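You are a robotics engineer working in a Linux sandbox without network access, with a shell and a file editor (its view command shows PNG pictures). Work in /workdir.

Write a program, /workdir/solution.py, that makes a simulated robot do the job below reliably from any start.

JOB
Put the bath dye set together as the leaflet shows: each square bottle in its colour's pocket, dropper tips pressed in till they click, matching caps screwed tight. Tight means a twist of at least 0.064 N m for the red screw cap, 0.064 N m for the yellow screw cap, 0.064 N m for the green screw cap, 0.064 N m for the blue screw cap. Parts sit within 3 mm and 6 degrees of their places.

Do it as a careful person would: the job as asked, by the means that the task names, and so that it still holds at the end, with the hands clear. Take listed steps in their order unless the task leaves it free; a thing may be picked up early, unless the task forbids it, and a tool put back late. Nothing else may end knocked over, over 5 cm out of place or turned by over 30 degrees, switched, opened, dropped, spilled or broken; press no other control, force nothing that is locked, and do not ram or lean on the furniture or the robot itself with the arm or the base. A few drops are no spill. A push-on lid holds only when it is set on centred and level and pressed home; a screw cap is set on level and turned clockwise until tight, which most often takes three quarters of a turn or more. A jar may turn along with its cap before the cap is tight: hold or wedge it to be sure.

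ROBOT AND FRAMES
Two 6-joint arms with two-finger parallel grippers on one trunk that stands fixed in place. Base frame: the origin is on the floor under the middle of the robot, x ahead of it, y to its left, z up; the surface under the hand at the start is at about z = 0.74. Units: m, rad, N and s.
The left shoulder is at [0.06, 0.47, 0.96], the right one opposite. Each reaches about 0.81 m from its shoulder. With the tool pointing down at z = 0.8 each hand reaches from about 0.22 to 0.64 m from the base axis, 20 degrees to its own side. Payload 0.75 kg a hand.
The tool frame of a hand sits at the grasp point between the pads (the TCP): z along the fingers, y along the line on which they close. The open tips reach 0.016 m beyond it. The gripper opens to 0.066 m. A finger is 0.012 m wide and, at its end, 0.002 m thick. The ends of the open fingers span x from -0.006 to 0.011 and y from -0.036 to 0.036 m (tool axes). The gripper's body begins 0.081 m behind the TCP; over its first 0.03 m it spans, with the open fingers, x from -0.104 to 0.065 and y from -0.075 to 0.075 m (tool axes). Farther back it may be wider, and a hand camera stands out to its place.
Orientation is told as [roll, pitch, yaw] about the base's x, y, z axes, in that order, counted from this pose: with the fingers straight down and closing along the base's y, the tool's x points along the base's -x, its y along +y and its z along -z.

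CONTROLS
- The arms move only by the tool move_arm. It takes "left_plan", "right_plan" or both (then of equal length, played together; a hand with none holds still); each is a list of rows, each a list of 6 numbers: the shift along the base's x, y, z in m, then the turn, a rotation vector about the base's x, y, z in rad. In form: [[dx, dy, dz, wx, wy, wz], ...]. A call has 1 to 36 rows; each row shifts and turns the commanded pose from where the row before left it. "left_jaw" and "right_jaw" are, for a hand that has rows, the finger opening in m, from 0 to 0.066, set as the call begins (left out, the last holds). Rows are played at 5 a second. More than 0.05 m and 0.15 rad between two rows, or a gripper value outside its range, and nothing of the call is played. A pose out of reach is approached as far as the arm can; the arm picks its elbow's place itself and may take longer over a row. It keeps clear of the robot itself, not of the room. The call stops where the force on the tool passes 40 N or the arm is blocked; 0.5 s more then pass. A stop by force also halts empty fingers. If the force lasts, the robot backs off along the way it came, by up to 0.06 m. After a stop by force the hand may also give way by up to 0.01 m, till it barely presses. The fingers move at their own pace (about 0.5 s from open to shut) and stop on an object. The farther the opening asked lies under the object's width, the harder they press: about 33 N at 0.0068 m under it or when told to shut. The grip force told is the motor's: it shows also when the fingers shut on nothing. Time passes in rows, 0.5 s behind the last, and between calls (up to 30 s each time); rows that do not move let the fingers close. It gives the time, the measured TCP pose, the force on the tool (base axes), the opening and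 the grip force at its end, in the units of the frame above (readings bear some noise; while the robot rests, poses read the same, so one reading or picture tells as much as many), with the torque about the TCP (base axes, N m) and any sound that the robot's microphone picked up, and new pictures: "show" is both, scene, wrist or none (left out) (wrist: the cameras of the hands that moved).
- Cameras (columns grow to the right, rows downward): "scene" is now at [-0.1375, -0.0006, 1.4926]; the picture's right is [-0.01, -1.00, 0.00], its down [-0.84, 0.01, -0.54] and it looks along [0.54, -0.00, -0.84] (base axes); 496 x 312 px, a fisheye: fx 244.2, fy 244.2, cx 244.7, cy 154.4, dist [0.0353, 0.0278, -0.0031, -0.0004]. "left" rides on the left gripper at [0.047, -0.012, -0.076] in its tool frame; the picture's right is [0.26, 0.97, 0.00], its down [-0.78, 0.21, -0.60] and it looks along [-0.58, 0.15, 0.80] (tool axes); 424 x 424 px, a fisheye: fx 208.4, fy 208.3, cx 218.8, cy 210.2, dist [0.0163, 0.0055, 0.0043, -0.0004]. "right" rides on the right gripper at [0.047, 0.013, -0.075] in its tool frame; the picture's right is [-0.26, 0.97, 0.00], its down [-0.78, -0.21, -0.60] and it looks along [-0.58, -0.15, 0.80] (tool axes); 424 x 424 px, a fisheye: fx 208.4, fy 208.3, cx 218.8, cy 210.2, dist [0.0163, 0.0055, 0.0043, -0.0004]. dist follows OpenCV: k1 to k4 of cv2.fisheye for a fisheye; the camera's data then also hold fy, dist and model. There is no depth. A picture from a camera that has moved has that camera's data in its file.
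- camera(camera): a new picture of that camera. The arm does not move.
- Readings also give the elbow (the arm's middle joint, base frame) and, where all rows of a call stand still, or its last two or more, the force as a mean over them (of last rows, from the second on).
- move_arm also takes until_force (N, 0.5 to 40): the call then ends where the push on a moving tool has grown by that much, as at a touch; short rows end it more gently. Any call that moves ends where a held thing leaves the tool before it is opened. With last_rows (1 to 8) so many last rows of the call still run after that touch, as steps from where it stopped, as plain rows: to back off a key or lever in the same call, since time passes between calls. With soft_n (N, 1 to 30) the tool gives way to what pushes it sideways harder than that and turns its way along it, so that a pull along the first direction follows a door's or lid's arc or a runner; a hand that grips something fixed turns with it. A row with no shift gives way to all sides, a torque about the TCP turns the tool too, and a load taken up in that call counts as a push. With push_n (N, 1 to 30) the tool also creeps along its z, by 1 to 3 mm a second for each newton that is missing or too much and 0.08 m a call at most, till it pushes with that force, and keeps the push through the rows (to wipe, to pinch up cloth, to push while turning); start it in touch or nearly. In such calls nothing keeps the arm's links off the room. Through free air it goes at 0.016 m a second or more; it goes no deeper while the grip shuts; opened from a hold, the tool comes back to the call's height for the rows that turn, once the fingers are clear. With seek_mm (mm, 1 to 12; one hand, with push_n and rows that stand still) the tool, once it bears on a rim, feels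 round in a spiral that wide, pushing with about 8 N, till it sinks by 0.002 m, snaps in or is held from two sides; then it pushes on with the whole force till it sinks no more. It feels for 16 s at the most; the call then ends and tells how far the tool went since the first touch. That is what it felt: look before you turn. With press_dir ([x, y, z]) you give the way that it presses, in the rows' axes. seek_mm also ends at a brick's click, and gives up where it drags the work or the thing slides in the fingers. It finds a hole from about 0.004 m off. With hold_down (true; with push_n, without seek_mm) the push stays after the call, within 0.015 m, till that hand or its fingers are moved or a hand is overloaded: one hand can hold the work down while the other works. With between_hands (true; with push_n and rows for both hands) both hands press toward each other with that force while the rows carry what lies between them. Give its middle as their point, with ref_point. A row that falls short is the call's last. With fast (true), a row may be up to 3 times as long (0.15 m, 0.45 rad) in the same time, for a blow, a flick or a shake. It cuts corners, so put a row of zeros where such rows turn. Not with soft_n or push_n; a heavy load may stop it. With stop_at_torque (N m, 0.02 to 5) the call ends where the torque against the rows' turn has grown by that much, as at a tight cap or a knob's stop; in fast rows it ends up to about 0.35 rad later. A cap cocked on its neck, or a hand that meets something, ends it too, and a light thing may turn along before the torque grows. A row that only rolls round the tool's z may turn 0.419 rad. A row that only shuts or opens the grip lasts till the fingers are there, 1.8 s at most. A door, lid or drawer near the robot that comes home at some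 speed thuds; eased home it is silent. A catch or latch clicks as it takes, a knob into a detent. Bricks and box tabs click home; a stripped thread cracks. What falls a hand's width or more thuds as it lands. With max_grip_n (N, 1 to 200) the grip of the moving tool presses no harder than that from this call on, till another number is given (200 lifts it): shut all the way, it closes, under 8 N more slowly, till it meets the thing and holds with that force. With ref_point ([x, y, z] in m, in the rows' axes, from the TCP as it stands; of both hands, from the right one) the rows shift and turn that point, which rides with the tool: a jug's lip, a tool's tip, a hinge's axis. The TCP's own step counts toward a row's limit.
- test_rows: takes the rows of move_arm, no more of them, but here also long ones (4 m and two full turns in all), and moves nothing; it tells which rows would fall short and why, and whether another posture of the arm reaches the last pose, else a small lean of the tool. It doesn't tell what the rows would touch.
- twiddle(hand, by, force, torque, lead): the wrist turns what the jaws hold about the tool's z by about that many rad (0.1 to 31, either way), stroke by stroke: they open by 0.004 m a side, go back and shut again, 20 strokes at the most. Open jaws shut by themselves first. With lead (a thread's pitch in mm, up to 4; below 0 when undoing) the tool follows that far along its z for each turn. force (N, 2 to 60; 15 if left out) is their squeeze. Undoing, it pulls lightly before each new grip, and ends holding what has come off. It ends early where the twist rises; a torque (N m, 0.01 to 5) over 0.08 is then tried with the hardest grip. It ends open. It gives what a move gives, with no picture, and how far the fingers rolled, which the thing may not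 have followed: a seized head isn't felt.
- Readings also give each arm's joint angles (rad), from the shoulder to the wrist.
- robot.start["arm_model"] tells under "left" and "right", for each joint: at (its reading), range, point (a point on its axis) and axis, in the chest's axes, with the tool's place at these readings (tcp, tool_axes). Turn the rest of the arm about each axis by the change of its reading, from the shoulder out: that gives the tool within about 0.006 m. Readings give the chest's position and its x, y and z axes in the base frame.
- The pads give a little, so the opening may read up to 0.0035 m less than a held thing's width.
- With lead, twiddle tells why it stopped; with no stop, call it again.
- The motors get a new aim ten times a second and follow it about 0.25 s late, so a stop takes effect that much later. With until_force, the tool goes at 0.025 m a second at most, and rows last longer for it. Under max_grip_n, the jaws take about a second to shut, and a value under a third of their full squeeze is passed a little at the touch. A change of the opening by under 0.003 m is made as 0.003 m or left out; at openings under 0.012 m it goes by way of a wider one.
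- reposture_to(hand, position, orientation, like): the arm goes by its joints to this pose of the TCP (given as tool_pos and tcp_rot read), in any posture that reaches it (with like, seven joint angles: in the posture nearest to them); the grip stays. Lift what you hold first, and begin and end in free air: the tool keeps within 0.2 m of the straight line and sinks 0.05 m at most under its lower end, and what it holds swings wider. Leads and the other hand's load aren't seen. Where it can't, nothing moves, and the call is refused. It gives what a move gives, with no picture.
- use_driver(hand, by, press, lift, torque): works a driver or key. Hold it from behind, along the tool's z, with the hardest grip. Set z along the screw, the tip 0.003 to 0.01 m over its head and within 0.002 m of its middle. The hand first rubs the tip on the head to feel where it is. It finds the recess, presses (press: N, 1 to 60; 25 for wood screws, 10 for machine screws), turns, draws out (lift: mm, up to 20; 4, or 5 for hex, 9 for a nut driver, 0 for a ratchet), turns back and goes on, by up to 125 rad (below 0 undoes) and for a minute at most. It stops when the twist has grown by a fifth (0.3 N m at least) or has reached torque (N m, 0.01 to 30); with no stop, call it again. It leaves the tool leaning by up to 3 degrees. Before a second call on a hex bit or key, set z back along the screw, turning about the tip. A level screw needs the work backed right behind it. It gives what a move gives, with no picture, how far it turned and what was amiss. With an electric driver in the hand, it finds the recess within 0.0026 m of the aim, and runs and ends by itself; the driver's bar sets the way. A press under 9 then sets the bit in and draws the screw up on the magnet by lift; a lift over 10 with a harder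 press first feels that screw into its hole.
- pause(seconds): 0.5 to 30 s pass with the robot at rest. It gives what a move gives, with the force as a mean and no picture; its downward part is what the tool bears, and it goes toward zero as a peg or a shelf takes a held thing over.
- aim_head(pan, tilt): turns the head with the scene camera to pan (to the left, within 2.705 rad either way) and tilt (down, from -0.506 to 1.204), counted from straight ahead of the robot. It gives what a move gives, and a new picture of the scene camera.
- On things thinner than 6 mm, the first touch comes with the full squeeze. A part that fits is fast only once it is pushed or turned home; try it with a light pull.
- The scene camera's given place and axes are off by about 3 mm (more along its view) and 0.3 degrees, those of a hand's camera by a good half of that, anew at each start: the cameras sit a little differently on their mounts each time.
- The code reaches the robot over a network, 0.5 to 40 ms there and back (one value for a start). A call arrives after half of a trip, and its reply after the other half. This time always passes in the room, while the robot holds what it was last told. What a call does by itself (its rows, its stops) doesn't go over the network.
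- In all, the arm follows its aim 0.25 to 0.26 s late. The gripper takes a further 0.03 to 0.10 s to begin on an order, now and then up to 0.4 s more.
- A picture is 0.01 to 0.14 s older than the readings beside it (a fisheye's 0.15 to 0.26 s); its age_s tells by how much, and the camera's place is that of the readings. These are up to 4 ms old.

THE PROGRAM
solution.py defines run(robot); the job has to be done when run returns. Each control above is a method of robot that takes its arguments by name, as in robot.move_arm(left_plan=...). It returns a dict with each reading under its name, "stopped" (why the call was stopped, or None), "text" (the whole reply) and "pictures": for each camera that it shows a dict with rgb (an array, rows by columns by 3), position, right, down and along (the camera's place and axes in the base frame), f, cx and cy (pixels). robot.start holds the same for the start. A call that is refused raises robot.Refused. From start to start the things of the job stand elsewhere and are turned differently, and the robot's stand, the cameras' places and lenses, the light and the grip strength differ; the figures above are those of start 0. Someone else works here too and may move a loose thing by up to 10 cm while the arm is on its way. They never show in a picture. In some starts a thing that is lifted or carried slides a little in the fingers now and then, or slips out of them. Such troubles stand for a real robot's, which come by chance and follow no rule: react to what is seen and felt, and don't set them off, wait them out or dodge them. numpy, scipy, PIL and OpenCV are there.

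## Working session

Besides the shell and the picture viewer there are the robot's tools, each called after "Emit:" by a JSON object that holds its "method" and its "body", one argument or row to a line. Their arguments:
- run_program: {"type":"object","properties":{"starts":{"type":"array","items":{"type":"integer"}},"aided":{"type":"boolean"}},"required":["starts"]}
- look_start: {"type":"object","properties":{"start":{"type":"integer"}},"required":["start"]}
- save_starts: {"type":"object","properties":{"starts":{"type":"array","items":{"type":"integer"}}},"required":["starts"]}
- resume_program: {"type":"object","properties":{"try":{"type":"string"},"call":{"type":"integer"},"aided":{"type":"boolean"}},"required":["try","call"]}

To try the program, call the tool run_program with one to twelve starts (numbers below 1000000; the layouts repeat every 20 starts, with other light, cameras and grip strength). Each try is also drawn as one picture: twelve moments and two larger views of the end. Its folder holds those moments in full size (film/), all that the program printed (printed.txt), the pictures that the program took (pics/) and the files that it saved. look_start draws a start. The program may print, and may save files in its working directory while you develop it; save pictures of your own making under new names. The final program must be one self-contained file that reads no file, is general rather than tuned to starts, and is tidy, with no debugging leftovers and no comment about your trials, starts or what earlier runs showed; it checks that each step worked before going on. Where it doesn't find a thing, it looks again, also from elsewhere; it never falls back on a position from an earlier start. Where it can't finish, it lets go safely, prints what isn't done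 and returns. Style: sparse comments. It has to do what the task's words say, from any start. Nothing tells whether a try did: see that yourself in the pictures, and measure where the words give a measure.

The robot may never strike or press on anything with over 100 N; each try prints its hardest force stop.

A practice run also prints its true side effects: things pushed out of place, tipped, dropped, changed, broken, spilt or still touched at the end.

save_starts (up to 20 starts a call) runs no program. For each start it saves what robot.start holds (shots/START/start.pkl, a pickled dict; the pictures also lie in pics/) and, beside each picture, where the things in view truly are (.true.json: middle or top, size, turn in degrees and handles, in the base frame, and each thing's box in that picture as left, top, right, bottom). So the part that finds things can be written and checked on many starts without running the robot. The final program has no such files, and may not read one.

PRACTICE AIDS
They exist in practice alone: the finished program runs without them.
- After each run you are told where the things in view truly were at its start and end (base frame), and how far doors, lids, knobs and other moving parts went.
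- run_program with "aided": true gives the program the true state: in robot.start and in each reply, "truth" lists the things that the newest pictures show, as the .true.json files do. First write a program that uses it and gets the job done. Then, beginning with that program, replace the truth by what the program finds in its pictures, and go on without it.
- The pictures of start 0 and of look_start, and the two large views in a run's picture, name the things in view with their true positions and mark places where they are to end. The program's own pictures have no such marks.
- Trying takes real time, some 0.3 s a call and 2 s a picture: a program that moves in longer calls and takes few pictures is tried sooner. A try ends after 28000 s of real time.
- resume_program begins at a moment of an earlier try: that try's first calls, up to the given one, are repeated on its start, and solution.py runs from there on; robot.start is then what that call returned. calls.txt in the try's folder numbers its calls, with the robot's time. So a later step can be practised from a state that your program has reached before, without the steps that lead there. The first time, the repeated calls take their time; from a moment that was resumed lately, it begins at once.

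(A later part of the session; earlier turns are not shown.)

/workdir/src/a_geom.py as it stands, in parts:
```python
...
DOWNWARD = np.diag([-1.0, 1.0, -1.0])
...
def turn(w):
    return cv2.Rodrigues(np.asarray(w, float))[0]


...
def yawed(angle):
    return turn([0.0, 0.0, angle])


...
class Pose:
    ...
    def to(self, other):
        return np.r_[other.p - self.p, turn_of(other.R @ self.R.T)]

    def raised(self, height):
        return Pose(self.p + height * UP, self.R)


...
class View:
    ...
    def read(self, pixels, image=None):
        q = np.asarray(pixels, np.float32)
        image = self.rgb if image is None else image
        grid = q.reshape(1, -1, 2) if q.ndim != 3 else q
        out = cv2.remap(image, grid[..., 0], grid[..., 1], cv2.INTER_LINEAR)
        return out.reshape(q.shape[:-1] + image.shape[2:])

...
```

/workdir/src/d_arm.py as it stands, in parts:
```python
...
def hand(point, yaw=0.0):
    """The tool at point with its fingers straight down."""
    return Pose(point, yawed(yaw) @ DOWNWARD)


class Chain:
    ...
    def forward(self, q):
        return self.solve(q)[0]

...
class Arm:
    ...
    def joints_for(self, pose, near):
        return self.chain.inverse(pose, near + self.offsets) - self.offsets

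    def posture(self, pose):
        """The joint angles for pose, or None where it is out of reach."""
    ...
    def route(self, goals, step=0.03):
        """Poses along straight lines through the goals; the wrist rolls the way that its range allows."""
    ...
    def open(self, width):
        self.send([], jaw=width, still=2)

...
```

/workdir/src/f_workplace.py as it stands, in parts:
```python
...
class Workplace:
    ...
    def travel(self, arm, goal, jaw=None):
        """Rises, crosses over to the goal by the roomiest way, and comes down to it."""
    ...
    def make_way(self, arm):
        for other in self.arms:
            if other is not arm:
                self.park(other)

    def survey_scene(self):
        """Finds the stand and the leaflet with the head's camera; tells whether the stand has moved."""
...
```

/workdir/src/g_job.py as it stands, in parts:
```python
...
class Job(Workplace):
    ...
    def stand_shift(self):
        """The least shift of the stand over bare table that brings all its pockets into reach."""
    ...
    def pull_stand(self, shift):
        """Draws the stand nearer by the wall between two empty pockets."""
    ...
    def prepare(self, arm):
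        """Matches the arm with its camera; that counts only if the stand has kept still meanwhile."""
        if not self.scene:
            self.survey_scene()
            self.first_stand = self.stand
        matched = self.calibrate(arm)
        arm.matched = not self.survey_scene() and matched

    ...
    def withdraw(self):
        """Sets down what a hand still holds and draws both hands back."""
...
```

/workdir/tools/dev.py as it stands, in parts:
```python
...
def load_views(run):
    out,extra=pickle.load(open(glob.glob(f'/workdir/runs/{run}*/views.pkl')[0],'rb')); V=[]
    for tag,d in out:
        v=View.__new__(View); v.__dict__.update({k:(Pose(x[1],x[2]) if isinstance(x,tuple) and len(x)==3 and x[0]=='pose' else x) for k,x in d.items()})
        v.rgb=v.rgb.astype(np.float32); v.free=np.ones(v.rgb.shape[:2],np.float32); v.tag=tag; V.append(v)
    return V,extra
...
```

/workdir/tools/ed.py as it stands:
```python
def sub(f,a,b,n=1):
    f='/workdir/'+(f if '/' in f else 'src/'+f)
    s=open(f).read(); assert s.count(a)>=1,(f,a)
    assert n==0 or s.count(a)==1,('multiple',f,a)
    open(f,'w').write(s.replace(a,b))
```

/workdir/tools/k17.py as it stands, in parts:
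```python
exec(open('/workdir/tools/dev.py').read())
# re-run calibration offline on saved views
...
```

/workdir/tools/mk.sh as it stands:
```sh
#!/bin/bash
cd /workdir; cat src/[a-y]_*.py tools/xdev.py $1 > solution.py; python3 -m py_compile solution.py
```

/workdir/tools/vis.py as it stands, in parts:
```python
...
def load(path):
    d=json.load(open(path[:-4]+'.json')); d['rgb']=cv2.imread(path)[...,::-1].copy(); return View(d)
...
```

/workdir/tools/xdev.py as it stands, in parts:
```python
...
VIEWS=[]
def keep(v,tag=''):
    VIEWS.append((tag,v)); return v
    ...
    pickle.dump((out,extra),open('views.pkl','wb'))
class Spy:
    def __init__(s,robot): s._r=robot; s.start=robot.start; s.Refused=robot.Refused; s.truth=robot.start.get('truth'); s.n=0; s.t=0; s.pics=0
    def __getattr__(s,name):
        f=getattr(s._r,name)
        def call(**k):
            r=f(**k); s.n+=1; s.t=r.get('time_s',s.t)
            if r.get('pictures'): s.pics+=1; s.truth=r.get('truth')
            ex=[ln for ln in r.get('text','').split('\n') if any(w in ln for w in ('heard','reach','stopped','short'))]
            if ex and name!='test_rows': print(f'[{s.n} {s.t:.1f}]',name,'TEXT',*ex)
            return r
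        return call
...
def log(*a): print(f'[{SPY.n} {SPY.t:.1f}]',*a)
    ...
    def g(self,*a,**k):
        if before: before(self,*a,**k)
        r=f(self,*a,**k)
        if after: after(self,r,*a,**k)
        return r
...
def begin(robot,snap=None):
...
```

```bash
cd /workdir && ls -la runs | tail -15; for d in runs/026*; do echo $d; ls -la --time-style=full-iso $d | head -8; done; free -m; nproc; df -h /workdir /tmp; ps aux --sort=-rss | head -8
```

```text
drwxr-xr-x  4 agent agent 4096 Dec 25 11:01 024_start7
drwxr-xr-x  4 agent agent 4096 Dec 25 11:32 025_start0
drwxr-xr-x  4 agent agent 4096 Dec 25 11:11 025_start13
drwxr-xr-x  4 agent agent 4096 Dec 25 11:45 026_start1
drwxr-xr-x  4 agent agent 4096 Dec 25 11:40 026_start10
drwxr-xr-x  4 agent agent 4096 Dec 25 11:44 026_start12
drwxr-xr-x  4 agent agent 4096 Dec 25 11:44 026_start13
drwxr-xr-x  4 agent agent 4096 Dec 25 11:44 026_start15
drwxr-xr-x  4 agent agent 4096 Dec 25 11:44 026_start16
drwxr-xr-x  4 agent agent 4096 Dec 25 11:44 026_start17
drwxr-xr-x  4 agent agent 4096 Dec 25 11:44 026_start2
drwxr-xr-x  4 agent agent 4096 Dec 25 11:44 026_start3
drwxr-xr-x  4 agent agent 4096 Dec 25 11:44 026_start4
drwxr-xr-x  4 agent agent 4096 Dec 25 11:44 026_start5
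drwxr-xr-x  4 agent agent 4096 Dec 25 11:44 026_start9
runs/026_start1
total 27696
drwxr-xr-x  4 agent agent    4096 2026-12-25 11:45:18.630677023 +0000 .
drwxr-xr-x 41 agent agent    4096 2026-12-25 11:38:53.566677023 +0000 ..
drwxr-xr-x  2 agent agent   16384 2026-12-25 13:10:11.638677023 +0000 .link
drwxr-xr-x  2 agent agent    4096 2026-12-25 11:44:53.226912886 +0000 pics
-rw-r--r--  1 agent agent   25822 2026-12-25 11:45:18.668123325 +0000 printed.txt
-rw-r--r--  1 agent agent 4029896 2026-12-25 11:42:34.106677023 +0000 snap_120.pkl
-rw-r--r--  1 agent agent 4029905 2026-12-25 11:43:14.214677023 +0000 snap_152.pkl
runs/026_start10
total 17612
drwxr-xr-x  4 agent agent    4096 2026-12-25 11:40:48.830677023 +0000 .
drwxr-xr-x 41 agent agent    4096 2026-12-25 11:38:53.566677023 +0000 ..
-rw-r--r--  1 agent agent    1514 1970-01-01 00:00:00.000000000 +0000 calls.txt
drwxr-xr-x  2 agent agent    4096 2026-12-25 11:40:48.798677023 +0000 film
-rw-r--r--  1 agent agent 1394590 1970-01-01 00:00:00.000000000 +0000 film.png
drwxr-xr-x  2 agent agent    4096 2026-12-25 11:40:18.231173200 +0000 pics
-rw-r--r--  1 agent agent    8813 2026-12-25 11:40:38.974677023 +0000 printed.txt
runs/026_start12
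total 31628
drwxr-xr-x  4 agent agent    4096 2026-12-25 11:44:47.002677023 +0000 .
drwxr-xr-x 41 agent agent    4096 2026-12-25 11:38:53.566677023 +0000 ..
drwxr-xr-x  2 agent agent   16384 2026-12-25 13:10:11.815669831 +0000 .link
drwxr-xr-x  2 agent agent    4096 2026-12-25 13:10:11.714677023 +0000 pics
-rw-r--r--  1 agent agent   27410 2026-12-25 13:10:11.770677023 +0000 printed.txt
-rw-r--r--  1 agent agent 4029896 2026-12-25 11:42:41.190677023 +0000 snap_134.pkl
-rw-r--r--  1 agent agent 4029905 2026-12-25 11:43:24.221947661 +0000 snap_167.pkl
runs/026_start13
total 27696
drwxr-xr-x  4 agent agent    4096 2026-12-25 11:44:25.586677023 +0000 .
drwxr-xr-x 41 agent agent    4096 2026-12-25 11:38:53.566677023 +0000 ..
drwxr-xr-x  2 agent agent   20480 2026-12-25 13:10:11.726677023 +0000 .link
drwxr-xr-x  2 agent agent    4096 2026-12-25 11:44:53.661972245 +0000 pics
-rw-r--r--  1 agent agent   27899 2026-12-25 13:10:11.502677023 +0000 printed.txt
-rw-r--r--  1 agent agent 4029896 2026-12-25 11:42:18.226677023 +0000 snap_124.pkl
-rw-r--r--  1 agent agent 4029949 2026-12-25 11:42:50.515726128 +0000 snap_148.pkl
runs/026_start15
total 39480
drwxr-xr-x  4 agent agent    4096 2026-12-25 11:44:37.762677023 +0000 .
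drwxr-xr-x 41 agent agent    4096 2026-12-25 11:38:53.566677023 +0000 ..
drwxr-xr-x  2 agent agent   12288 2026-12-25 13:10:11.706677023 +0000 .link
drwxr-xr-x  2 agent agent    4096 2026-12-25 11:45:04.170677023 +0000 pics
-rw-r--r--  1 agent agent   12438 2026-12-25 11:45:08.230677023 +0000 printed.txt
-rw-r--r--  1 agent agent 4028848 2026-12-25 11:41:54.083780319 +0000 snap_100.pkl
-rw-r--r--  1 agent agent 4028848 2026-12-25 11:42:24.562677023 +0000 snap_120.pkl
runs/026_start16
total 31616
drwxr-xr-x  4 agent agent    4096 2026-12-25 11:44:40.703888410 +0000 .
drwxr-xr-x 41 agent agent    4096 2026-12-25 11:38:53.566677023 +0000 ..
drwxr-xr-x  2 agent agent   12288 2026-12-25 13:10:11.953802699 +0000 .link
drwxr-xr-x  2 agent agent    4096 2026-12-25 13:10:11.722677023 +0000 pics
-rw-r--r--  1 agent agent   18847 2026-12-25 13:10:11.938677023 +0000 printed.txt
-rw-r--r--  1 agent agent 4028848 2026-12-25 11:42:32.478677023 +0000 snap_102.pkl
-rw-r--r--  1 agent agent 4029886 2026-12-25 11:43:28.782677023 +0000 snap_140.pkl
runs/026_start17
total 27688
drwxr-xr-x  4 agent agent    4096 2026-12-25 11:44:55.394677023 +0000 .
drwxr-xr-x 41 agent agent    4096 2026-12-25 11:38:53.566677023 +0000 ..
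drwxr-xr-x  2 agent agent   12288 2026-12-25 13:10:11.858677023 +0000 .link
drwxr-xr-x  2 agent agent    4096 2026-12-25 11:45:00.414484228 +0000 pics
-rw-r--r--  1 agent agent   26006 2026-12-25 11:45:18.830677023 +0000 printed.txt
-rw-r--r--  1 agent agent 4029896 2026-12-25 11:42:42.090677023 +0000 snap_122.pkl
-rw-r--r--  1 agent agent 4029905 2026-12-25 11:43:36.894677023 +0000 snap_165.pkl
runs/026_start2
total 31640
drwxr-xr-x  4 agent agent    4096 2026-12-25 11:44:26.858677023 +0000 .
drwxr-xr-x 41 agent agent    4096 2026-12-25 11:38:53.566677023 +0000 ..
drwxr-xr-x  2 agent agent   20480 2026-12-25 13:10:11.694677023 +0000 .link
drwxr-xr-x  2 agent agent    4096 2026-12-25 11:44:55.466239658 +0000 pics
-rw-r--r--  1 agent agent   29211 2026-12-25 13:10:11.546677023 +0000 printed.txt
-rw-r--r--  1 agent agent 4029896 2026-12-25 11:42:14.386677023 +0000 snap_132.pkl
-rw-r--r--  1 agent agent 4029949 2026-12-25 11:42:42.790677023 +0000 snap_155.pkl
runs/026_start3
total 31628
drwxr-xr-x  4 agent agent    4096 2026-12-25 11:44:36.102677023 +0000 .
drwxr-xr-x 41 agent agent    4096 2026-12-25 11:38:53.566677023 +0000 ..
drwxr-xr-x  2 agent agent   20480 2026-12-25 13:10:11.722677023 +0000 .link
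drwxr-xr-x  2 agent agent    4096 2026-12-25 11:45:01.152423351 +0000 pics
-rw-r--r--  1 agent agent   24457 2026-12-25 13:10:11.510677023 +0000 printed.txt
-rw-r--r--  1 agent agent 4029718 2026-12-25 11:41:39.726677023 +0000 snap_109.pkl
-rw-r--r--  1 agent agent 4029896 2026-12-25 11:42:27.617899583 +0000 snap_147.pkl
runs/026_start4
total 23756
drwxr-xr-x  4 agent agent    4096 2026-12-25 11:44:35.454677023 +0000 .
drwxr-xr-x 41 agent agent    4096 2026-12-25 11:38:53.566677023 +0000 ..
drwxr-xr-x  2 agent agent   12288 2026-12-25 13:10:11.726677023 +0000 .link
drwxr-xr-x  2 agent agent    4096 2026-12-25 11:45:02.406677023 +0000 pics
-rw-r--r--  1 agent agent   27678 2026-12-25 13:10:11.554677023 +0000 printed.txt
-rw-r--r--  1 agent agent 4029896 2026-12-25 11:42:10.022677023 +0000 snap_104.pkl
-rw-r--r--  1 agent agent 4029905 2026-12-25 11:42:53.731116932 +0000 snap_141.pkl
runs/026_start5
total 35560
drwxr-xr-x  4 agent agent    4096 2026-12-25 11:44:30.470720363 +0000 .
drwxr-xr-x 41 agent agent    4096 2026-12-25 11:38:53.566677023 +0000 ..
drwxr-xr-x  2 agent agent   16384 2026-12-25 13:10:11.626677023 +0000 .link
drwxr-xr-x  2 agent agent    4096 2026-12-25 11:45:01.749590963 +0000 pics
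-rw-r--r--  1 agent agent   22070 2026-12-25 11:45:18.654677023 +0000 printed.txt
-rw-r--r--  1 agent agent 4028848 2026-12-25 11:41:41.986677023 +0000 snap_101.pkl
-rw-r--r--  1 agent agent 4029886 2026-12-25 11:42:40.938677023 +0000 snap_140.pkl
runs/026_start9
total 27712
drwxr-xr-x  4 agent agent    4096 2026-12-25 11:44:45.374898773 +0000 .
drwxr-xr-x 41 agent agent    4096 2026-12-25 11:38:53.566677023 +0000 ..
drwxr-xr-x  2 agent agent   20480 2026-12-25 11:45:18.578677023 +0000 .link
drwxr-xr-x  2 agent agent    4096 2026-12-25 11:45:01.121656747 +0000 pics
-rw-r--r--  1 agent agent   32422 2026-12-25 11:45:18.650677023 +0000 printed.txt
-rw-r--r--  1 agent agent 4029896 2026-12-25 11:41:15.990677023 +0000 snap_108.pkl
-rw-r--r--  1 agent agent 4029905 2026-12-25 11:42:03.402905042 +0000 snap_147.pkl
               total        used        free      shared  buff/cache   available
Mem:            3984         358        3360          13         488        3626
Swap:              0           0           0
2
Filesystem      Size  Used Avail Use% Mounted on
/dev/vda        252G  2.9G   79G   4% /
/dev/vda        252G  2.9G   79G   4% /
USER       PID %CPU %MEM    VSZ   RSS TTY      STAT START   TIME COMMAND
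root         1  0.1  0.2  63092 12056 ?        S<Ll 06:21   0:45 /process_api --firecracker-init --addr 0.0.0.0:2024 --max-ws-buffer-size 32768 --block-local-connections --log-vsock-port 5002 --control-vsock-port 5001 --listen-vsock-port 2024 --tcp-readiness-only --auth-required
agent     5769  0.0  0.1   7112  4232 ?        R    13:10   0:00 ps aux --sort=-rss
agent      439  0.0  0.0   6176  3500 ?        Ss   06:21   0:00 bash /dev/fd/3
agent     5736  0.0  0.0   6176  3492 ?        S    13:10   0:00 bash /dev/fd/3
agent     5770  0.0  0.0   7696  3316 ?        S    13:10   0:00 head -8
agent     5737  0.0  0.0   5916  3196 ?        S    13:10   0:00 bash /dev/fd/3
```

```bash
cd /workdir && python3 - <<'EOT'
exec(open('tools/ed.py').read())
s=open('tools/xdev.py').read()
i=s.index('def keep('); j=s.index('class Spy')
s=s[:i]+'''def flush(upto):
    for i in range(upto):
        if VIEWS[i] is None: continue
        tag,v=VIEWS[i]; VIEWS[i]=None
        d={k:x for k,x in v.__dict__.items() if k not in ('free','smooth','grain','likeness')}; d['rgb']=v.rgb.astype(np.uint8)
        for k in list(d):
            if isinstance(d[k],Pose): d[k]=('pose',d[k].p,d[k].R)
        with open('views.seq','ab') as f: pickle.dump((tag,d),f)
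def keep(v,tag=''):
    flush(len(VIEWS)); VIEWS.append((tag,v)); return v
def dump(extra=None):
    import resource
    flush(len(VIEWS)); log('max rss MB',resource.getrusage(resource.RUSAGE_SELF).ru_maxrss//1024,'cpu',_time.process_time())
'''+s[j:]
open('tools/xdev.py','w').write(s)
sub('tools/dev.py',"""    out,extra=pickle.load(open(glob.glob(f'/workdir/runs/{run}*/views.pkl')[0],'rb')); V=[]
""","""    V=[]; out=[]; extra=None; g=glob.glob(f'/workdir/runs/{run}/views.seq') or glob.glob(f'/workdir/runs/{run}*/views.seq')
    if g:
        with open(g[0],'rb') as f:
            while f.peek(1): out.append(pickle.load(f))
    else: out,extra=pickle.load(open(glob.glob(f'/workdir/runs/{run}*/views.pkl')[0],'rb'))
""")
EOT
sed -n 34,60p runs/026_start2/printed.txt | cut -c1-220; sed -n 165,190p runs/026_start2/printed.txt | cut -c1-220;  sed -n 35,64p runs/026_start15/printed.txt | cut -c1-220
```

```text
[33 57.7] SNAP red bottle
[36 63.9]       scan bottle red 0.18 [(0.84, [257.0, 257.0])]
[36 63.9]       scan bottle yellow 0.18 [(0.84, [259.0, 388.0])]
[36 63.9]       scan bottle green 0.18 [(0.72, [254.0, 191.0])]
[36 63.9]       scan bottle blue 0.18 [(0.79, [257.0, 322.0])]
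[36 63.9]    noted [('red bottle', [257.0, 257.0]), ('yellow bottle', [259.0, 388.0]), ('green bottle', [254.0, 191.0]), ('blue bottle', [257.0, 322.0])]
[36 63.9] == pick left red bottle [256.97 257.28 744.  ] yaw 0.0
[37 69.2]    open left p [294.41 274.47 946.48] F [-1.2, 2.5, 0.2] Mz 0.0 gap 52.0 g 0.1
[42 74.2]       scan bottle red 0.018 [(0.8, [254.0, 256.0])]
[42 74.2]    v12 fit sight 108/281 at [254.34 255.71 743.17] moved [ 0.5  -0.   -0.83] [-0.03 -0.16  1.51]
[42 74.2]       scan bottle red 0.14 [(0.8, [254.0, 256.0])]
[42 74.2]    noted [('red bottle', [254.0, 256.0]), ('yellow bottle', [259.0, 388.0]), ('green bottle', [254.0, 191.0]), ('blue bottle', [257.0, 322.0])]
Trying again: the red bottle is not where it was.
[44 79.0]    open left p [256.93 208.94 868.04] F [1.2, 0.1, -0.4] Mz 0.01 gap 64.0 g 0.2
[45 80.4] SNAP red bottle
[45 80.4] == pick left red bottle [253.84 255.71 744.  ] yaw 0.0
[46 81.5]    open left p [257.23 209.26 901.4 ] F [0.9, -2.0, -1.5] Mz 0.02 gap 52.0 g 0.1
[51 83.9]       scan bottle red 0.018 [(0.81, [255.0, 256.0])]
[51 83.9]    v13 fit sight 208/292 at [255.01 255.66 743.81] moved [ 0.38 -0.05 -0.19] [0.02 0.43 1.39]
[51 83.9]       in tool [ 48.17   1.59 125.34] red stock bottle [0.252, 0.257, 0.782] y-87 t0
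[52 86.1]    settled left p [257.51 252.39 845.47] err [2.42 0.13 1.66] [-0.44 -0.28 -0.23] F [4.4, -4.6, -1.2] Mz 0.04 gap 52.0 g 0.0
[54 87.1]       scan bottle red 0.005 [(0.77, [255.0, 256.0])]
[54 87.1]    v14 fit sight 180/234 at [254.49 255.4  743.98] moved [-0.52 -0.26  0.17] [-0.04 -0.16  0.2 ]
[54 87.1]       in tool [  3.47  -3.52 101.15] 
[57 91.0]    settled left p [255.   252.68 801.22] err [ 0.42  0.68 -1.26] [-0.02  0.22 -0.14] F [-3.0, 2.0, 0.4] Mz 0.0 gap 52.0 g 0.1
[58 92.6]    shut left p [254.01 253.19 801.27] F [-3.4, 3.5, 1.0] Mz 0.01 gap 33.3 g 21.0
[59 94.2] == place left red bottle [254.49 255.4  743.98] yaw -88.4
[151 188.1]       step foot err [-0.08 -1.87  9.84] [-0.18  0.14 -0.31] F [0.9, -2.0, 0.0] q-aim [ 2.34  7.77 -3.71 -1.27 -1.48  0.63]
[152 188.8]       step foot err [-0.08 -1.77  9.74] [-0.18  0.14 -0.31] F [-0.1, 0.4, 7.5] q-aim [ 1.35  1.25 -3.12  0.66  2.75 -1.44]
[152 188.8]    lowered left 9.7 left p [259.2   52.24 798.88] err [ 0.06 -1.61  9.74] [-0.18  0.14 -0.31] F [-0.1, 0.4, 7.5] Mz 0.0 gap 33.3 g 20.9
[154 190.8]    open left p [259.8   51.34 798.71] F [1.2, -1.5, -0.9] Mz -0.04 gap 52.2 g 0.1
[155 192.3] SNAP green bottle
[155 192.3] == pick right green bottle [254.92  52.23 740.  ] yaw 0.0
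[157 197.5]    open right p [ 218.08 -402.13  983.67] F [0.5, 0.7, -0.1] Mz 0.02 gap 52.0 g 0.0
[161 203.1]       scan bottle green 0.018 [(0.8, [256.0, 54.0])]
[161 203.1]    v25 fit sight 104/291 at [256.16  54.41 740.24] moved [ 0.51 -0.03  0.24] [ 0.16 -0.33  0.74]
[161 203.1]       scan bottle green 0.14 [(0.8, [256.0, 55.0])]
[161 203.1]    noted [('green bottle', [256.0, 55.0]), ('blue bottle', [257.0, 322.0])]
Trying again: the green bottle is not where it was.
[163 205.6]    open right p [298.75  49.35 855.18] F [2.6, 3.0, 0.6] Mz -0.04 gap 64.0 g 0.0
[164 207.0] SNAP green bottle
[164 207.0] == pick right green bottle [256.34  55.07 744.  ] yaw 0.0
[165 208.1]    open right p [298.62  48.87 894.8 ] F [-1.3, -2.2, -3.2] Mz -0.02 gap 52.0 g 0.1
[169 210.3]       scan bottle green 0.018 [(0.81, [257.0, 55.0])]
[169 210.3]    v26 fit sight 178/291 at [256.79  55.07 742.59] moved [-0.34  0.   -1.41] [0.28 0.22 0.14]
[169 210.3]       in tool [ 48.79   0.46 127.39] green stock bottle [0.255, 0.055, 0.778] y-90 t0
[170 212.2]    settled right p [258.8   54.91 839.67] err [-1.39 -0.18 -2.92] [-0.01  0.19  0.23] F [4.8, 10.8, -1.2] Mz 0.05 gap 52.0 g 0.0
[172 213.2]       scan bottle green 0.005 [(0.85, [255.0, 54.0])]
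[172 213.2]    v27 fit sight 176/234 at [255.75  54.28 741.76] moved [-1.03 -0.8  -0.83] [ 0.12 -0.01  0.14]
[172 213.2]       in tool [ 2.43 -0.01 97.82] 
[177 218.8]    settled right p [259.69  55.55 803.27] err [0.54 1.25 3.01] [ 0.33 -0.32  0.06] F [0.7, -0.7, -2.3] Mz 0.02 gap 52.0 g 0.0
[178 220.3]    shut right p [259.8   55.77 804.37] F [3.6, 6.1, 0.1] Mz 0.0 gap 33.3 g 21.1
[179 221.7] == place right green bottle [255.75  54.28 741.76] yaw 0.3
[33 59.9] == pull [-27.45 -25.37   0.  ]
[36 68.7]    v11 fit sight_stand 308/335 at [440.76  31.91 774.62] moved [3.59 0.22 0.62] [ 0.03 -0.19 -0.23]
[39 71.3]    v12 fit sight_stand 319/361 at [440.33  31.99 774.75] moved [-0.43  0.08  0.14] [0.01 0.23 0.04]
[42 73.9]    settled left p [450.95  32.44 795.95] err [-0.3   0.53 -0.79] [ 0.13  0.12 -0.24] F [6.6, -7.3, -2.3] Mz 0.0 gap 45.1 g 0.0
[44 77.0]    shut left p [451.28  31.77 776.68] F [2.7, -2.6, 7.5] Mz -0.07 gap 26.3 g 23.3
[47 81.3]    open left p [427.55  12.78 776.56] F [-0.4, 0.8, -0.7] Mz 0.03 gap 42.3 g 0.1
[50 87.6]    match 0.81 [415.  14. 774.] yaw -90.0
[50 87.6]    v13 fit find_stand 420/449 at [417.07  15.59 774.14] moved [2.07 1.59 0.14] [0.06 0.11 0.87]
[50 87.6]    pulled [417.07  15.59 774.  ] yaw -89.1 dye stand [0.415, 0.014, 0.757] y-89 t0
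[50 87.6] SNAP red bottle
[50 87.6] == pull [-7.84 -9.76  0.  ]
[53 96.5]    v14 fit sight_stand 291/327 at [420.61  15.67 774.59] moved [3.53 0.08 0.59] [-0.01 -0.21 -0.31]
[56 99.1]    v15 fit sight_stand 332/370 at [420.52  15.79 774.72] moved [-0.08  0.13  0.13] [ 0.01  0.21 -0.1 ]
[57 100.0]    settled left p [431.    16.18 795.01] err [-0.43  0.3  -1.7 ] [ 0.11  0.31 -0.06] F [-7.6, 9.2, 0.3] Mz 0.01 gap 45.4 g 0.1
[59 102.9]    shut left p [432.9   15.25 777.04] F [-0.5, 2.7, 5.7] Mz -0.05 gap 26.3 g 24.3
[62 106.2]    open left p [427.89  10.42 777.88] F [-5.3, 5.4, -0.5] Mz 0.02 gap 42.3 g 0.0
[65 112.4]    match 0.8 [415.  14. 774.] yaw -90.0
[65 112.4]    v16 fit find_stand 426/449 at [417.04  14.59 773.99] moved [ 2.04  0.59 -0.01] [0.04 0.09 0.98]
[65 112.4]    pulled [417.04  14.59 774.  ] yaw -89.0 dye stand [0.415, 0.012, 0.757] y-89 t0
[65 112.4] SNAP red bottle
[65 112.4] == pull [-7.84 -9.76  0.  ]
[68 121.2]    v17 fit sight_stand 301/330 at [420.5   14.32 774.7 ] moved [ 3.47 -0.27  0.7 ] [ 0.02 -0.18 -0.33]
[71 123.5]    v18 fit sight_stand 342/386 at [420.46  14.45 774.52] moved [-0.05  0.12 -0.18] [-0.06  0.19  0.05]
[72 124.6]    settled left p [430.78  14.88 794.6 ] err [-0.59  0.29 -1.92] [0.12 0.35 0.01] F [3.3, -4.7, -1.6] Mz 0.0 gap 45.4 g 0.1
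[74 127.7]    shut left p [428.61  15.1  775.03] F [6.4, -6.4, 7.8] Mz 0.0 gap 26.3 g 23.8
[77 131.0]    open left p [424.54  11.35 774.52] F [3.4, -4.4, -0.6] Mz -0.03 gap 42.3 g 0.0
[80 137.3]    match 0.8 [415.  14. 774.] yaw -90.0
[80 137.3]    v19 fit find_stand 420/449 at [416.81  15.27 774.07] moved [1.81 1.27 0.07] [0.1  0.1  1.17]
[80 137.3]    pulled [416.81  15.27 774.  ] yaw -88.8 dye stand [0.415, 0.013, 0.757] y-89 t0
[80 137.3] SNAP red bottle
```

```bash
cd /workdir && grep -hE " held " runs/026*/printed.txt | cut -c1-160 | awk '{$1="";$2="";print}' | head -90
```

```text
  held [ 5.57 0.04 60.37] [ 0.01 -0.06 0.02] | red stock bottle [0.413, 0.215, 0.825] y-180 t1
  held [ 5.58 0.02 60.32] [ 0.01 -0.09 0.01] | red stock bottle [0.411, 0.222, 0.817] y180 t1
  held [ 3.95 -0.01 59.56] [-0.04 -0.15 -0.03] | yellow stock bottle [0.41, 0.156, 0.825] y-90 t1
  held [ 3.97 -0.06 59.19] [-0.1 -0.29 -0. ] | yellow stock bottle [0.411, 0.157, 0.817] y-90 t1
  held [ 3.64 0.14 57.65] [ 0. -0.39 -0.02] | green stock bottle [0.41, 0.094, 0.827] y0 t1
  held [ 3.81 0.14 57.09] [-0.04 -0.53 -0.02] | green stock bottle [0.411, 0.096, 0.818] y0 t1
  held [ 4.47 0.06 58.69] [-0.02 -0.34 -0.04] | blue stock bottle [0.412, 0.034, 0.823] y-180 t1
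  held [ 4.41 0.07 58.62] [-0.05 -0.42 -0.09] | blue stock bottle [0.414, 0.031, 0.822] y-179 t1
  held [ 4.01 -0. 19.58] [-0. 0.05 0. ] | [([0.261, 0.003, 0.788], 1)]
  held [ 3.28 0.22 56.77] [ 0.03 -0.4 0. ] | red stock bottle [0.322, 0.163, 0.824] y-89 t1
  held [ 3.28 0.22 56.77] [ 0.03 -0.4 0. ] | red stock bottle [0.329, 0.162, 0.819] y-89 t1
  held [ 2.84 0. 58. ] [0. 0. 0.] | red stock bottle [0.405, 0.164, 0.826] y3 t1
  held [ 2.84 0. 58. ] [0. 0. 0.] | red stock bottle [0.406, 0.158, 0.819] y4 t1
  held [ 3.4 0. 58.72] [0. 0. 0.] | yellow stock bottle [0.407, 0.096, 0.823] y-85 t1
  held [ 3.4 0. 58.72] [0. 0. 0.] | yellow stock bottle [0.412, 0.094, 0.823] y-86 t0
  held [ 4.31 0.06 56.51] [-0.02 -0.47 -0. ] | green stock bottle [0.412, 0.035, 0.826] y4 t1
  held [ 4.43 0.08 56.3 ] [-0.05 -0.49 0.02] | green stock bottle [0.414, 0.035, 0.816] y4 t1
  held [ 3.59 -0.01 58.18] [-0.04 -0.37 -0. ] | blue stock bottle [0.306, 0.001, 0.801] y-91 t1
  held [ 3.72 0. 59.36] [0. 0. 0.] | blue stock bottle [0.418, -0.027, 0.826] y-177 t1
  held [ 3.72 0. 59.36] [0. 0. 0.] | blue stock bottle [0.418, -0.028, 0.821] y-177 t0
  held [ 1.64 0. 57.31] [0. 0. 0.] | red stock bottle [0.422, 0.094, 0.829] y0 t1
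  held [ 1.64 0. 57.31] [0. 0. 0.] | red stock bottle [0.42, 0.093, 0.818] y0 t1
  held [ 3.36 0. 57.35] [0. 0. 0.] | yellow stock bottle [0.422, 0.032, 0.826] y-89 t0
  held [ 3.9 -0.09 57.07] [-0.04 -0.41 -0. ] | yellow stock bottle [0.421, 0.031, 0.82] y-90 t0
  held [ 3.13 0. 58.65] [0. 0. 0.] | green stock bottle [0.342, -0.002, 0.806] y-90 t0
  held [ 1.98 -0.25 54.39] [-0.01 -0.04 -0.07] | green stock bottle [0.424, -0.033, 0.826] y-179 t1
  held [ 2.01 -0.31 54.64] [ 0.02 0.1 -0.08] | green stock bottle [0.424, -0.032, 0.823] y-179 t1
  held [ 2.64 0. 56.91] [0. 0. 0.] | blue stock bottle [0.345, -0.005, 0.804] y-90 t0
  held [ 3.8 -0.11 59.37] [ 0.01 -0.38 0.01] | blue stock bottle [0.424, -0.094, 0.831] y-180 t1
  held [ 3.78 -0.13 59.23] [ 0.04 -0.49 0.04] | blue stock bottle [0.424, -0.093, 0.822] y-180 t0
  held [ 4.23 0. 58.4 ] [0. 0. 0.] | red stock bottle [0.429, 0.096, 0.825] y-4 t0
  held [ 4.23 0. 58.4 ] [0. 0. 0.] | red stock bottle [0.426, 0.096, 0.822] y-4 t0
  held [ 2.9 0. 59.13] [0. 0. 0.] | yellow stock bottle [0.419, 0.033, 0.822] y-93 t1
  held [ 2.9 0. 59.13] [0. 0. 0.] | yellow stock bottle [0.421, 0.036, 0.82] y-93 t1
  held [ 3.74 0.23 59.1 ] [ 0.03 -0.31 0.01] | green stock bottle [0.305, -0.002, 0.802] y-90 t0
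  held [ 3.61 -0.12 56.65] [ 0.01 -0.49 0.02] | green stock bottle [0.417, -0.023, 0.828] y-3 t1
  held [ 3.19 0. 58.09] [0. 0. 0.] | red stock bottle [0.429, 0.151, 0.828] y-6 t1
  held [ 3.19 0. 58.09] [0. 0. 0.] | red stock bottle [0.428, 0.149, 0.819] y-5 t1
  held [ 3.33 -0.12 57.6 ] [-0.05 -0.02 0. ] | yellow stock bottle [0.419, 0.09, 0.826] y-97 t1
  held [ 3.43 -0.1 57.4 ] [-0.09 -0.04 0.01] | yellow stock bottle [0.423, 0.085, 0.822] y-97 t0
  held [ 4.65 -0.06 57.74] [-0.03 -0.24 -0.02] | green stock bottle [0.415, 0.028, 0.825] y-6 t1
  held [ 4.95 -0.08 57.31] [-0.07 -0.24 0.01] | green stock bottle [0.416, 0.026, 0.82] y-6 t1
  held [ 3.16 0. 57.02] [0. 0. 0.] | blue stock bottle [0.304, 0.001, 0.803] y-90 t1
  held [ 4.14 0. 58.6 ] [0. 0. 0.] | blue stock bottle [0.413, -0.036, 0.827] y-4 t2
  held [ 4.62 -0.22 58.14] [-0.03 -0.4 0.01] | blue stock bottle [0.409, -0.037, 0.819] y-4 t2
  held [ 2.75 0. 57.25] [0. 0. 0.] | red stock bottle [0.339, 0.066, 0.825] y2 t1
  held [ 2.75 0. 57.25] [0. 0. 0.] | red stock bottle [0.343, 0.062, 0.821] y1 t1
  held [ 3.51 0.05 57.64] [-0.03 0.25 0.01] | yellow stock bottle [0.344, 0.003, 0.82] y-90 t2
  held [ 3.65 0.04 57.5 ] [-0.06 0.31 0.02] | yellow stock bottle [0.345, 0.0, 0.819] y-90 t1
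  held [ 3.89 0.09 57.43] [-0.1 0.44 0.03] | yellow stock bottle [0.346, -0.001, 0.822] y-90 t0
  held [ 3.78 0.11 57.17] [ 0.04 -0.36 -0. ] | green stock bottle [0.252, 0.057, 0.805] y-89 t0
  held [ 4.29 0. 61.48] [0. 0. 0.] | green stock bottle [0.344, -0.065, 0.828] y0 t1
  held [ 4.29 0. 61.48] [0. 0. 0.] | green stock bottle [0.346, -0.062, 0.82] y1 t1
  held [ 3.53 -0. 57.35] [ 0.02 -0.31 0.01] | blue stock bottle [0.252, 0.057, 0.804] y-89 t1
  held [ 3.75 0. 58.39] [0. 0. 0.] | blue stock bottle [0.347, -0.123, 0.83] y-179 t1
  held [ 3.75 0. 58.39] [0. 0. 0.] | blue stock bottle [0.346, -0.126, 0.821] y-179 t1
  held [ 3.15 0. 58.2 ] [0. 0. 0.] | red stock bottle [0.385, 0.128, 0.827] y3 t1
  held [ 3.15 0. 58.2 ] [0. 0. 0.] | red stock bottle [0.391, 0.127, 0.821] y3 t1
  held [ 2.8 0. 56.46] [0. 0. 0.] | yellow stock bottle [0.39, 0.071, 0.822] y-88 t1
  held [ 2.8 0. 56.46] [0. 0. 0.] | yellow stock bottle [0.394, 0.061, 0.82] y-88 t0
  held [ 1.81 -0.01 58.08] [-0.01 -0.21 -0. ] | green stock bottle [0.258, 0.002, 0.803] y-89 t1
  held [ 3.32 -0.15 56.6 ] [-0.01 -0.44 -0.02] | green stock bottle [0.397, -0.005, 0.826] y-176 t1
  held [ 3.26 -0.21 56.55] [ 0. -0.48 -0.05] | green stock bottle [0.396, -0.011, 0.821] y-176 t0
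  held [ 3.6 -0.03 58.83] [-0.02 -0.17 0.01] | blue stock bottle [0.258, 0.005, 0.803] y-90 t1
  held [ 2.99 -0.11 61.43] [-0.04 -0.08 -0.02] | red stock bottle [0.381, 0.222, 0.822] y176 t1
  held [ 2.99 -0.11 61.43] [-0.04 -0.08 -0.02] | red stock bottle [0.387, 0.216, 0.817] y176 t0
  held [ 3.46 0.07 58.16] [-0.05 0.38 0.03] | yellow stock bottle [0.381, 0.154, 0.824] y-95 t1
  held [ 3.38 0.11 58.37] [-0.09 0.47 0.07] | yellow stock bottle [0.381, 0.153, 0.818] y-94 t1
  held [ 3.73 0.21 57.41] [ 0.01 -0.27 -0.03] | green stock bottle [0.374, 0.094, 0.822] y175 t1
  held [ 3.8 0.24 57.11] [-0.04 -0.37 -0.04] | green stock bottle [0.377, 0.092, 0.821] y175 t1
  held [ 3.59 -0.01 55.92] [-0.04 -0.14 0.05] | blue stock bottle [0.371, 0.032, 0.825] y176 t1
  held [ 3.57 -0.02 55.72] [-0.06 -0.27 0.03] | blue stock bottle [0.372, 0.03, 0.819] y175 t0
  held [ 3. 0.38 19.68] [0. 0.08 0. ] | [([0.262, -0.003, 0.779], 1)]
  held [ 4.36 -0.16 19.61] [ 0. 0.1 -0. ] | [([0.388, 0.215, 0.861], 1)]
  held [ 4.59 -0.27 19.44] [ 0.01 0.21 -0. ] | [([0.387, 0.216, 0.848], 0)]
  held [ 3.5 0. 58.4] [0. 0. 0.] | red stock bottle [0.429, 0.097, 0.822] y-1 t1
  held [ 3.5 0. 58.4] [0. 0. 0.] | red stock bottle [0.426, 0.102, 0.82] y-1 t0
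  held [ 2.87 0.05 57.28] [-0.03 -0.25 -0. ] | yellow stock bottle [0.42, 0.037, 0.824] y-90 t1
  held [ 3.25 -0.06 56.8 ] [-0.07 -0.28 -0.02] | yellow stock bottle [0.417, 0.043, 0.819] y-91 t1
  held [ 2.91 0. 57.77] [0. 0. 0.] | green stock bottle [0.308, -0.001, 0.805] y-90 t0
  held [ 3.88 0. 59.47] [0. 0. 0.] | green stock bottle [0.415, -0.017, 0.828] y-1 t0
  held [ 4.52 0.04 62.98] [ 0.03 -0.46 0.05] | green stock bottle [0.417, -0.018, 0.817] y-1 t1
  held [ 4.11 0. 57.85] [0. 0. 0.] | red stock bottle [0.331, 0.076, 0.826] y0 t0
  held [ 4.16 -0.02 56.38] [-0.03 -0.02 -0.01] | red stock bottle [0.327, 0.073, 0.82] y1 t1
  held [ 4.7 0.2 58.18] [ 0.03 -0.22 0.03] | yellow stock bottle [0.326, 0.134, 0.827] y-89 t1
  held [ 4.93 0.19 57.96] [ 0.02 -0.11 0.01] | yellow stock bottle [0.326, 0.137, 0.818] y-89 t1
  held [ 3.3 0.03 57.45] [-0.05 0.03 0.03] | green stock bottle [0.325, 0.2, 0.828] y0 t1
  held [ 3.47 -0.01 57.36] [-0.1 0.13 0.07] | green stock bottle [0.325, 0.199, 0.82] y0 t1
  held [ 3.36 -0.1 57.47] [-0.05 -0.04 0.01] | blue stock bottle [0.322, 0.26, 0.825] y-178 t1
  held [ 3.5 -0.09 57.41] [-0.07 0.05 0.03] | blue stock bottle [0.322, 0.262, 0.817] y-179 t1
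```

```bash
cd /workdir && ls runs/026_start2/pics | head -60 | tr '\n' ' '; cat runs/026_start2/pics/013_left.json 2>/dev/null | head -c 900
```

```text
000_left.json 000_left.png 000_right.json 000_right.png 000_scene.json 000_scene.png 003_scene.json 003_scene.png 005_scene.json 005_scene.png 009_left.json 009_left.png 012_left.json 012_left.png 016_left.json 016_left.png 020_left.json 020_left.png 023_scene.json 023_scene.png 027_right.json 027_right.png 030_right.json 030_right.png 034_right.json 034_right.png 038_right.json 038_right.png 040_scene.json 040_scene.png 044_left.json 044_left.png 052_left.json 052_left.png 062_left.json 062_left.png 066_left.json 066_left.png 076_left.json 076_left.png 083_left.json 083_left.png 108_left.json 108_left.png 111_left.json 111_left.png 120_left.json 120_left.png 125_left.json 125_left.png 136_left.json 136_left.png 159_left.json 159_left.png 163_left.json 163_left.png 172_left.json 172_left.png 187_right.json 187_right.png 
```

```bash
cd /workdir && python3 - <<'EOT'
import cv2,numpy as np
P='runs/026_start2/pics/'
ims=[cv2.imread(P+n+'.png') for n in ('052_left','062_left','076_left','120_left')]
ims=[cv2.resize(i,None,fx=1.4,fy=1.4,interpolation=cv2.INTER_CUBIC) for i in ims]
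cv2.imwrite('view/f.png',np.vstack([np.hstack(ims[:2]),np.hstack(ims[2:])]))
EOT
cat runs/026_start2/pics/052_left.json | head -c 600
```

```text
{"position": [0.2453, 0.259, 0.9464], "right": [0.9559, 0.2937, -0.0076], "down": [0.244, -0.7793, 0.5772], "along": [0.1635, -0.5535, -0.8166], "f": 208.4, "cx": 218.8, "cy": 210.2, "fy": 208.3, "dist": [0.0163, 0.0055, 0.0043, -0.0004], "model": "fisheye", "age_s": 0.198}
```

View /workdir/view/f.png

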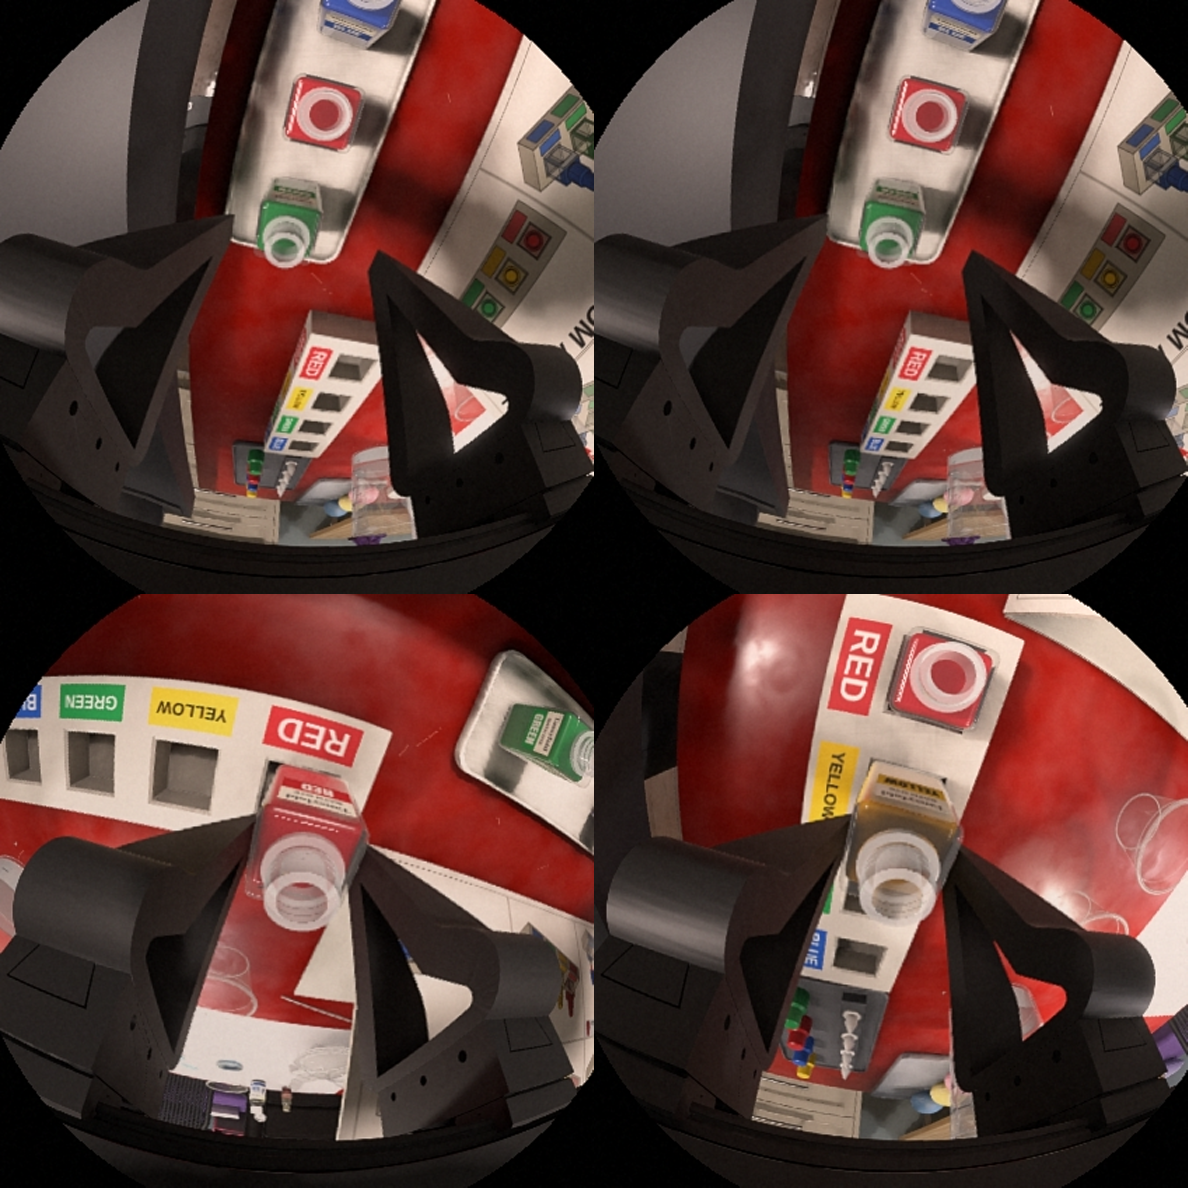

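```bash
cd /workdir && cat > tools/e12.py <<'EOT'
def run(robot):
    job=begin(robot)
    try:
        job.survey_scene(); job.first_stand=job.stand
        if job.stand.p[0]>0.45:
            for a in job.arms: job.prepare(a)
            job.pull_stand(job.stand_shift()); job.withdraw(); return
        a=job.arms[0]; job.make_way(a)
        job.travel(a,hand((0.26,0.45,0.92)),jaw=0.052)
        def test(goal):
            aims,q=[a.aim],a.q
            for pose in a.route([goal.raised(0.1),goal],0.05)[::-1][::2][::-1]:
                q=a.joints_for(pose,q); aims.append(a.chain.forward(q))
            rows=[x.to(y).tolist() for x,y in zip(aims,aims[1:])]
            return robot.test_rows(left_plan=rows)['text']
        print(test(hand((0.215,0.517,0.7965))))
        for y in (0.33,0.45,0.52,0.6):
          for x in (0.2,0.215,0.23):
            out=[]
            for yaw in (0,np.pi):
                for lean in (0,0.15,0.3,0.45):
                    g=Pose((x,y,0.7965),turn([0,lean,0])@yawed(yaw)@DOWNWARD)
                    out.append('-' if a.posture(g) is None else 'B' if 'body' in test(g) else 'o')
                out.append(' ')
            for z in (0.803,0.81,0.817):
                out.append('B' if 'body' in test(hand((x,y,z))) else 'o')
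            print(x,y,''.join(out))
    finally: dump()
EOT
tools/mk.sh tools/e12.py
```

```text
(no output)
```

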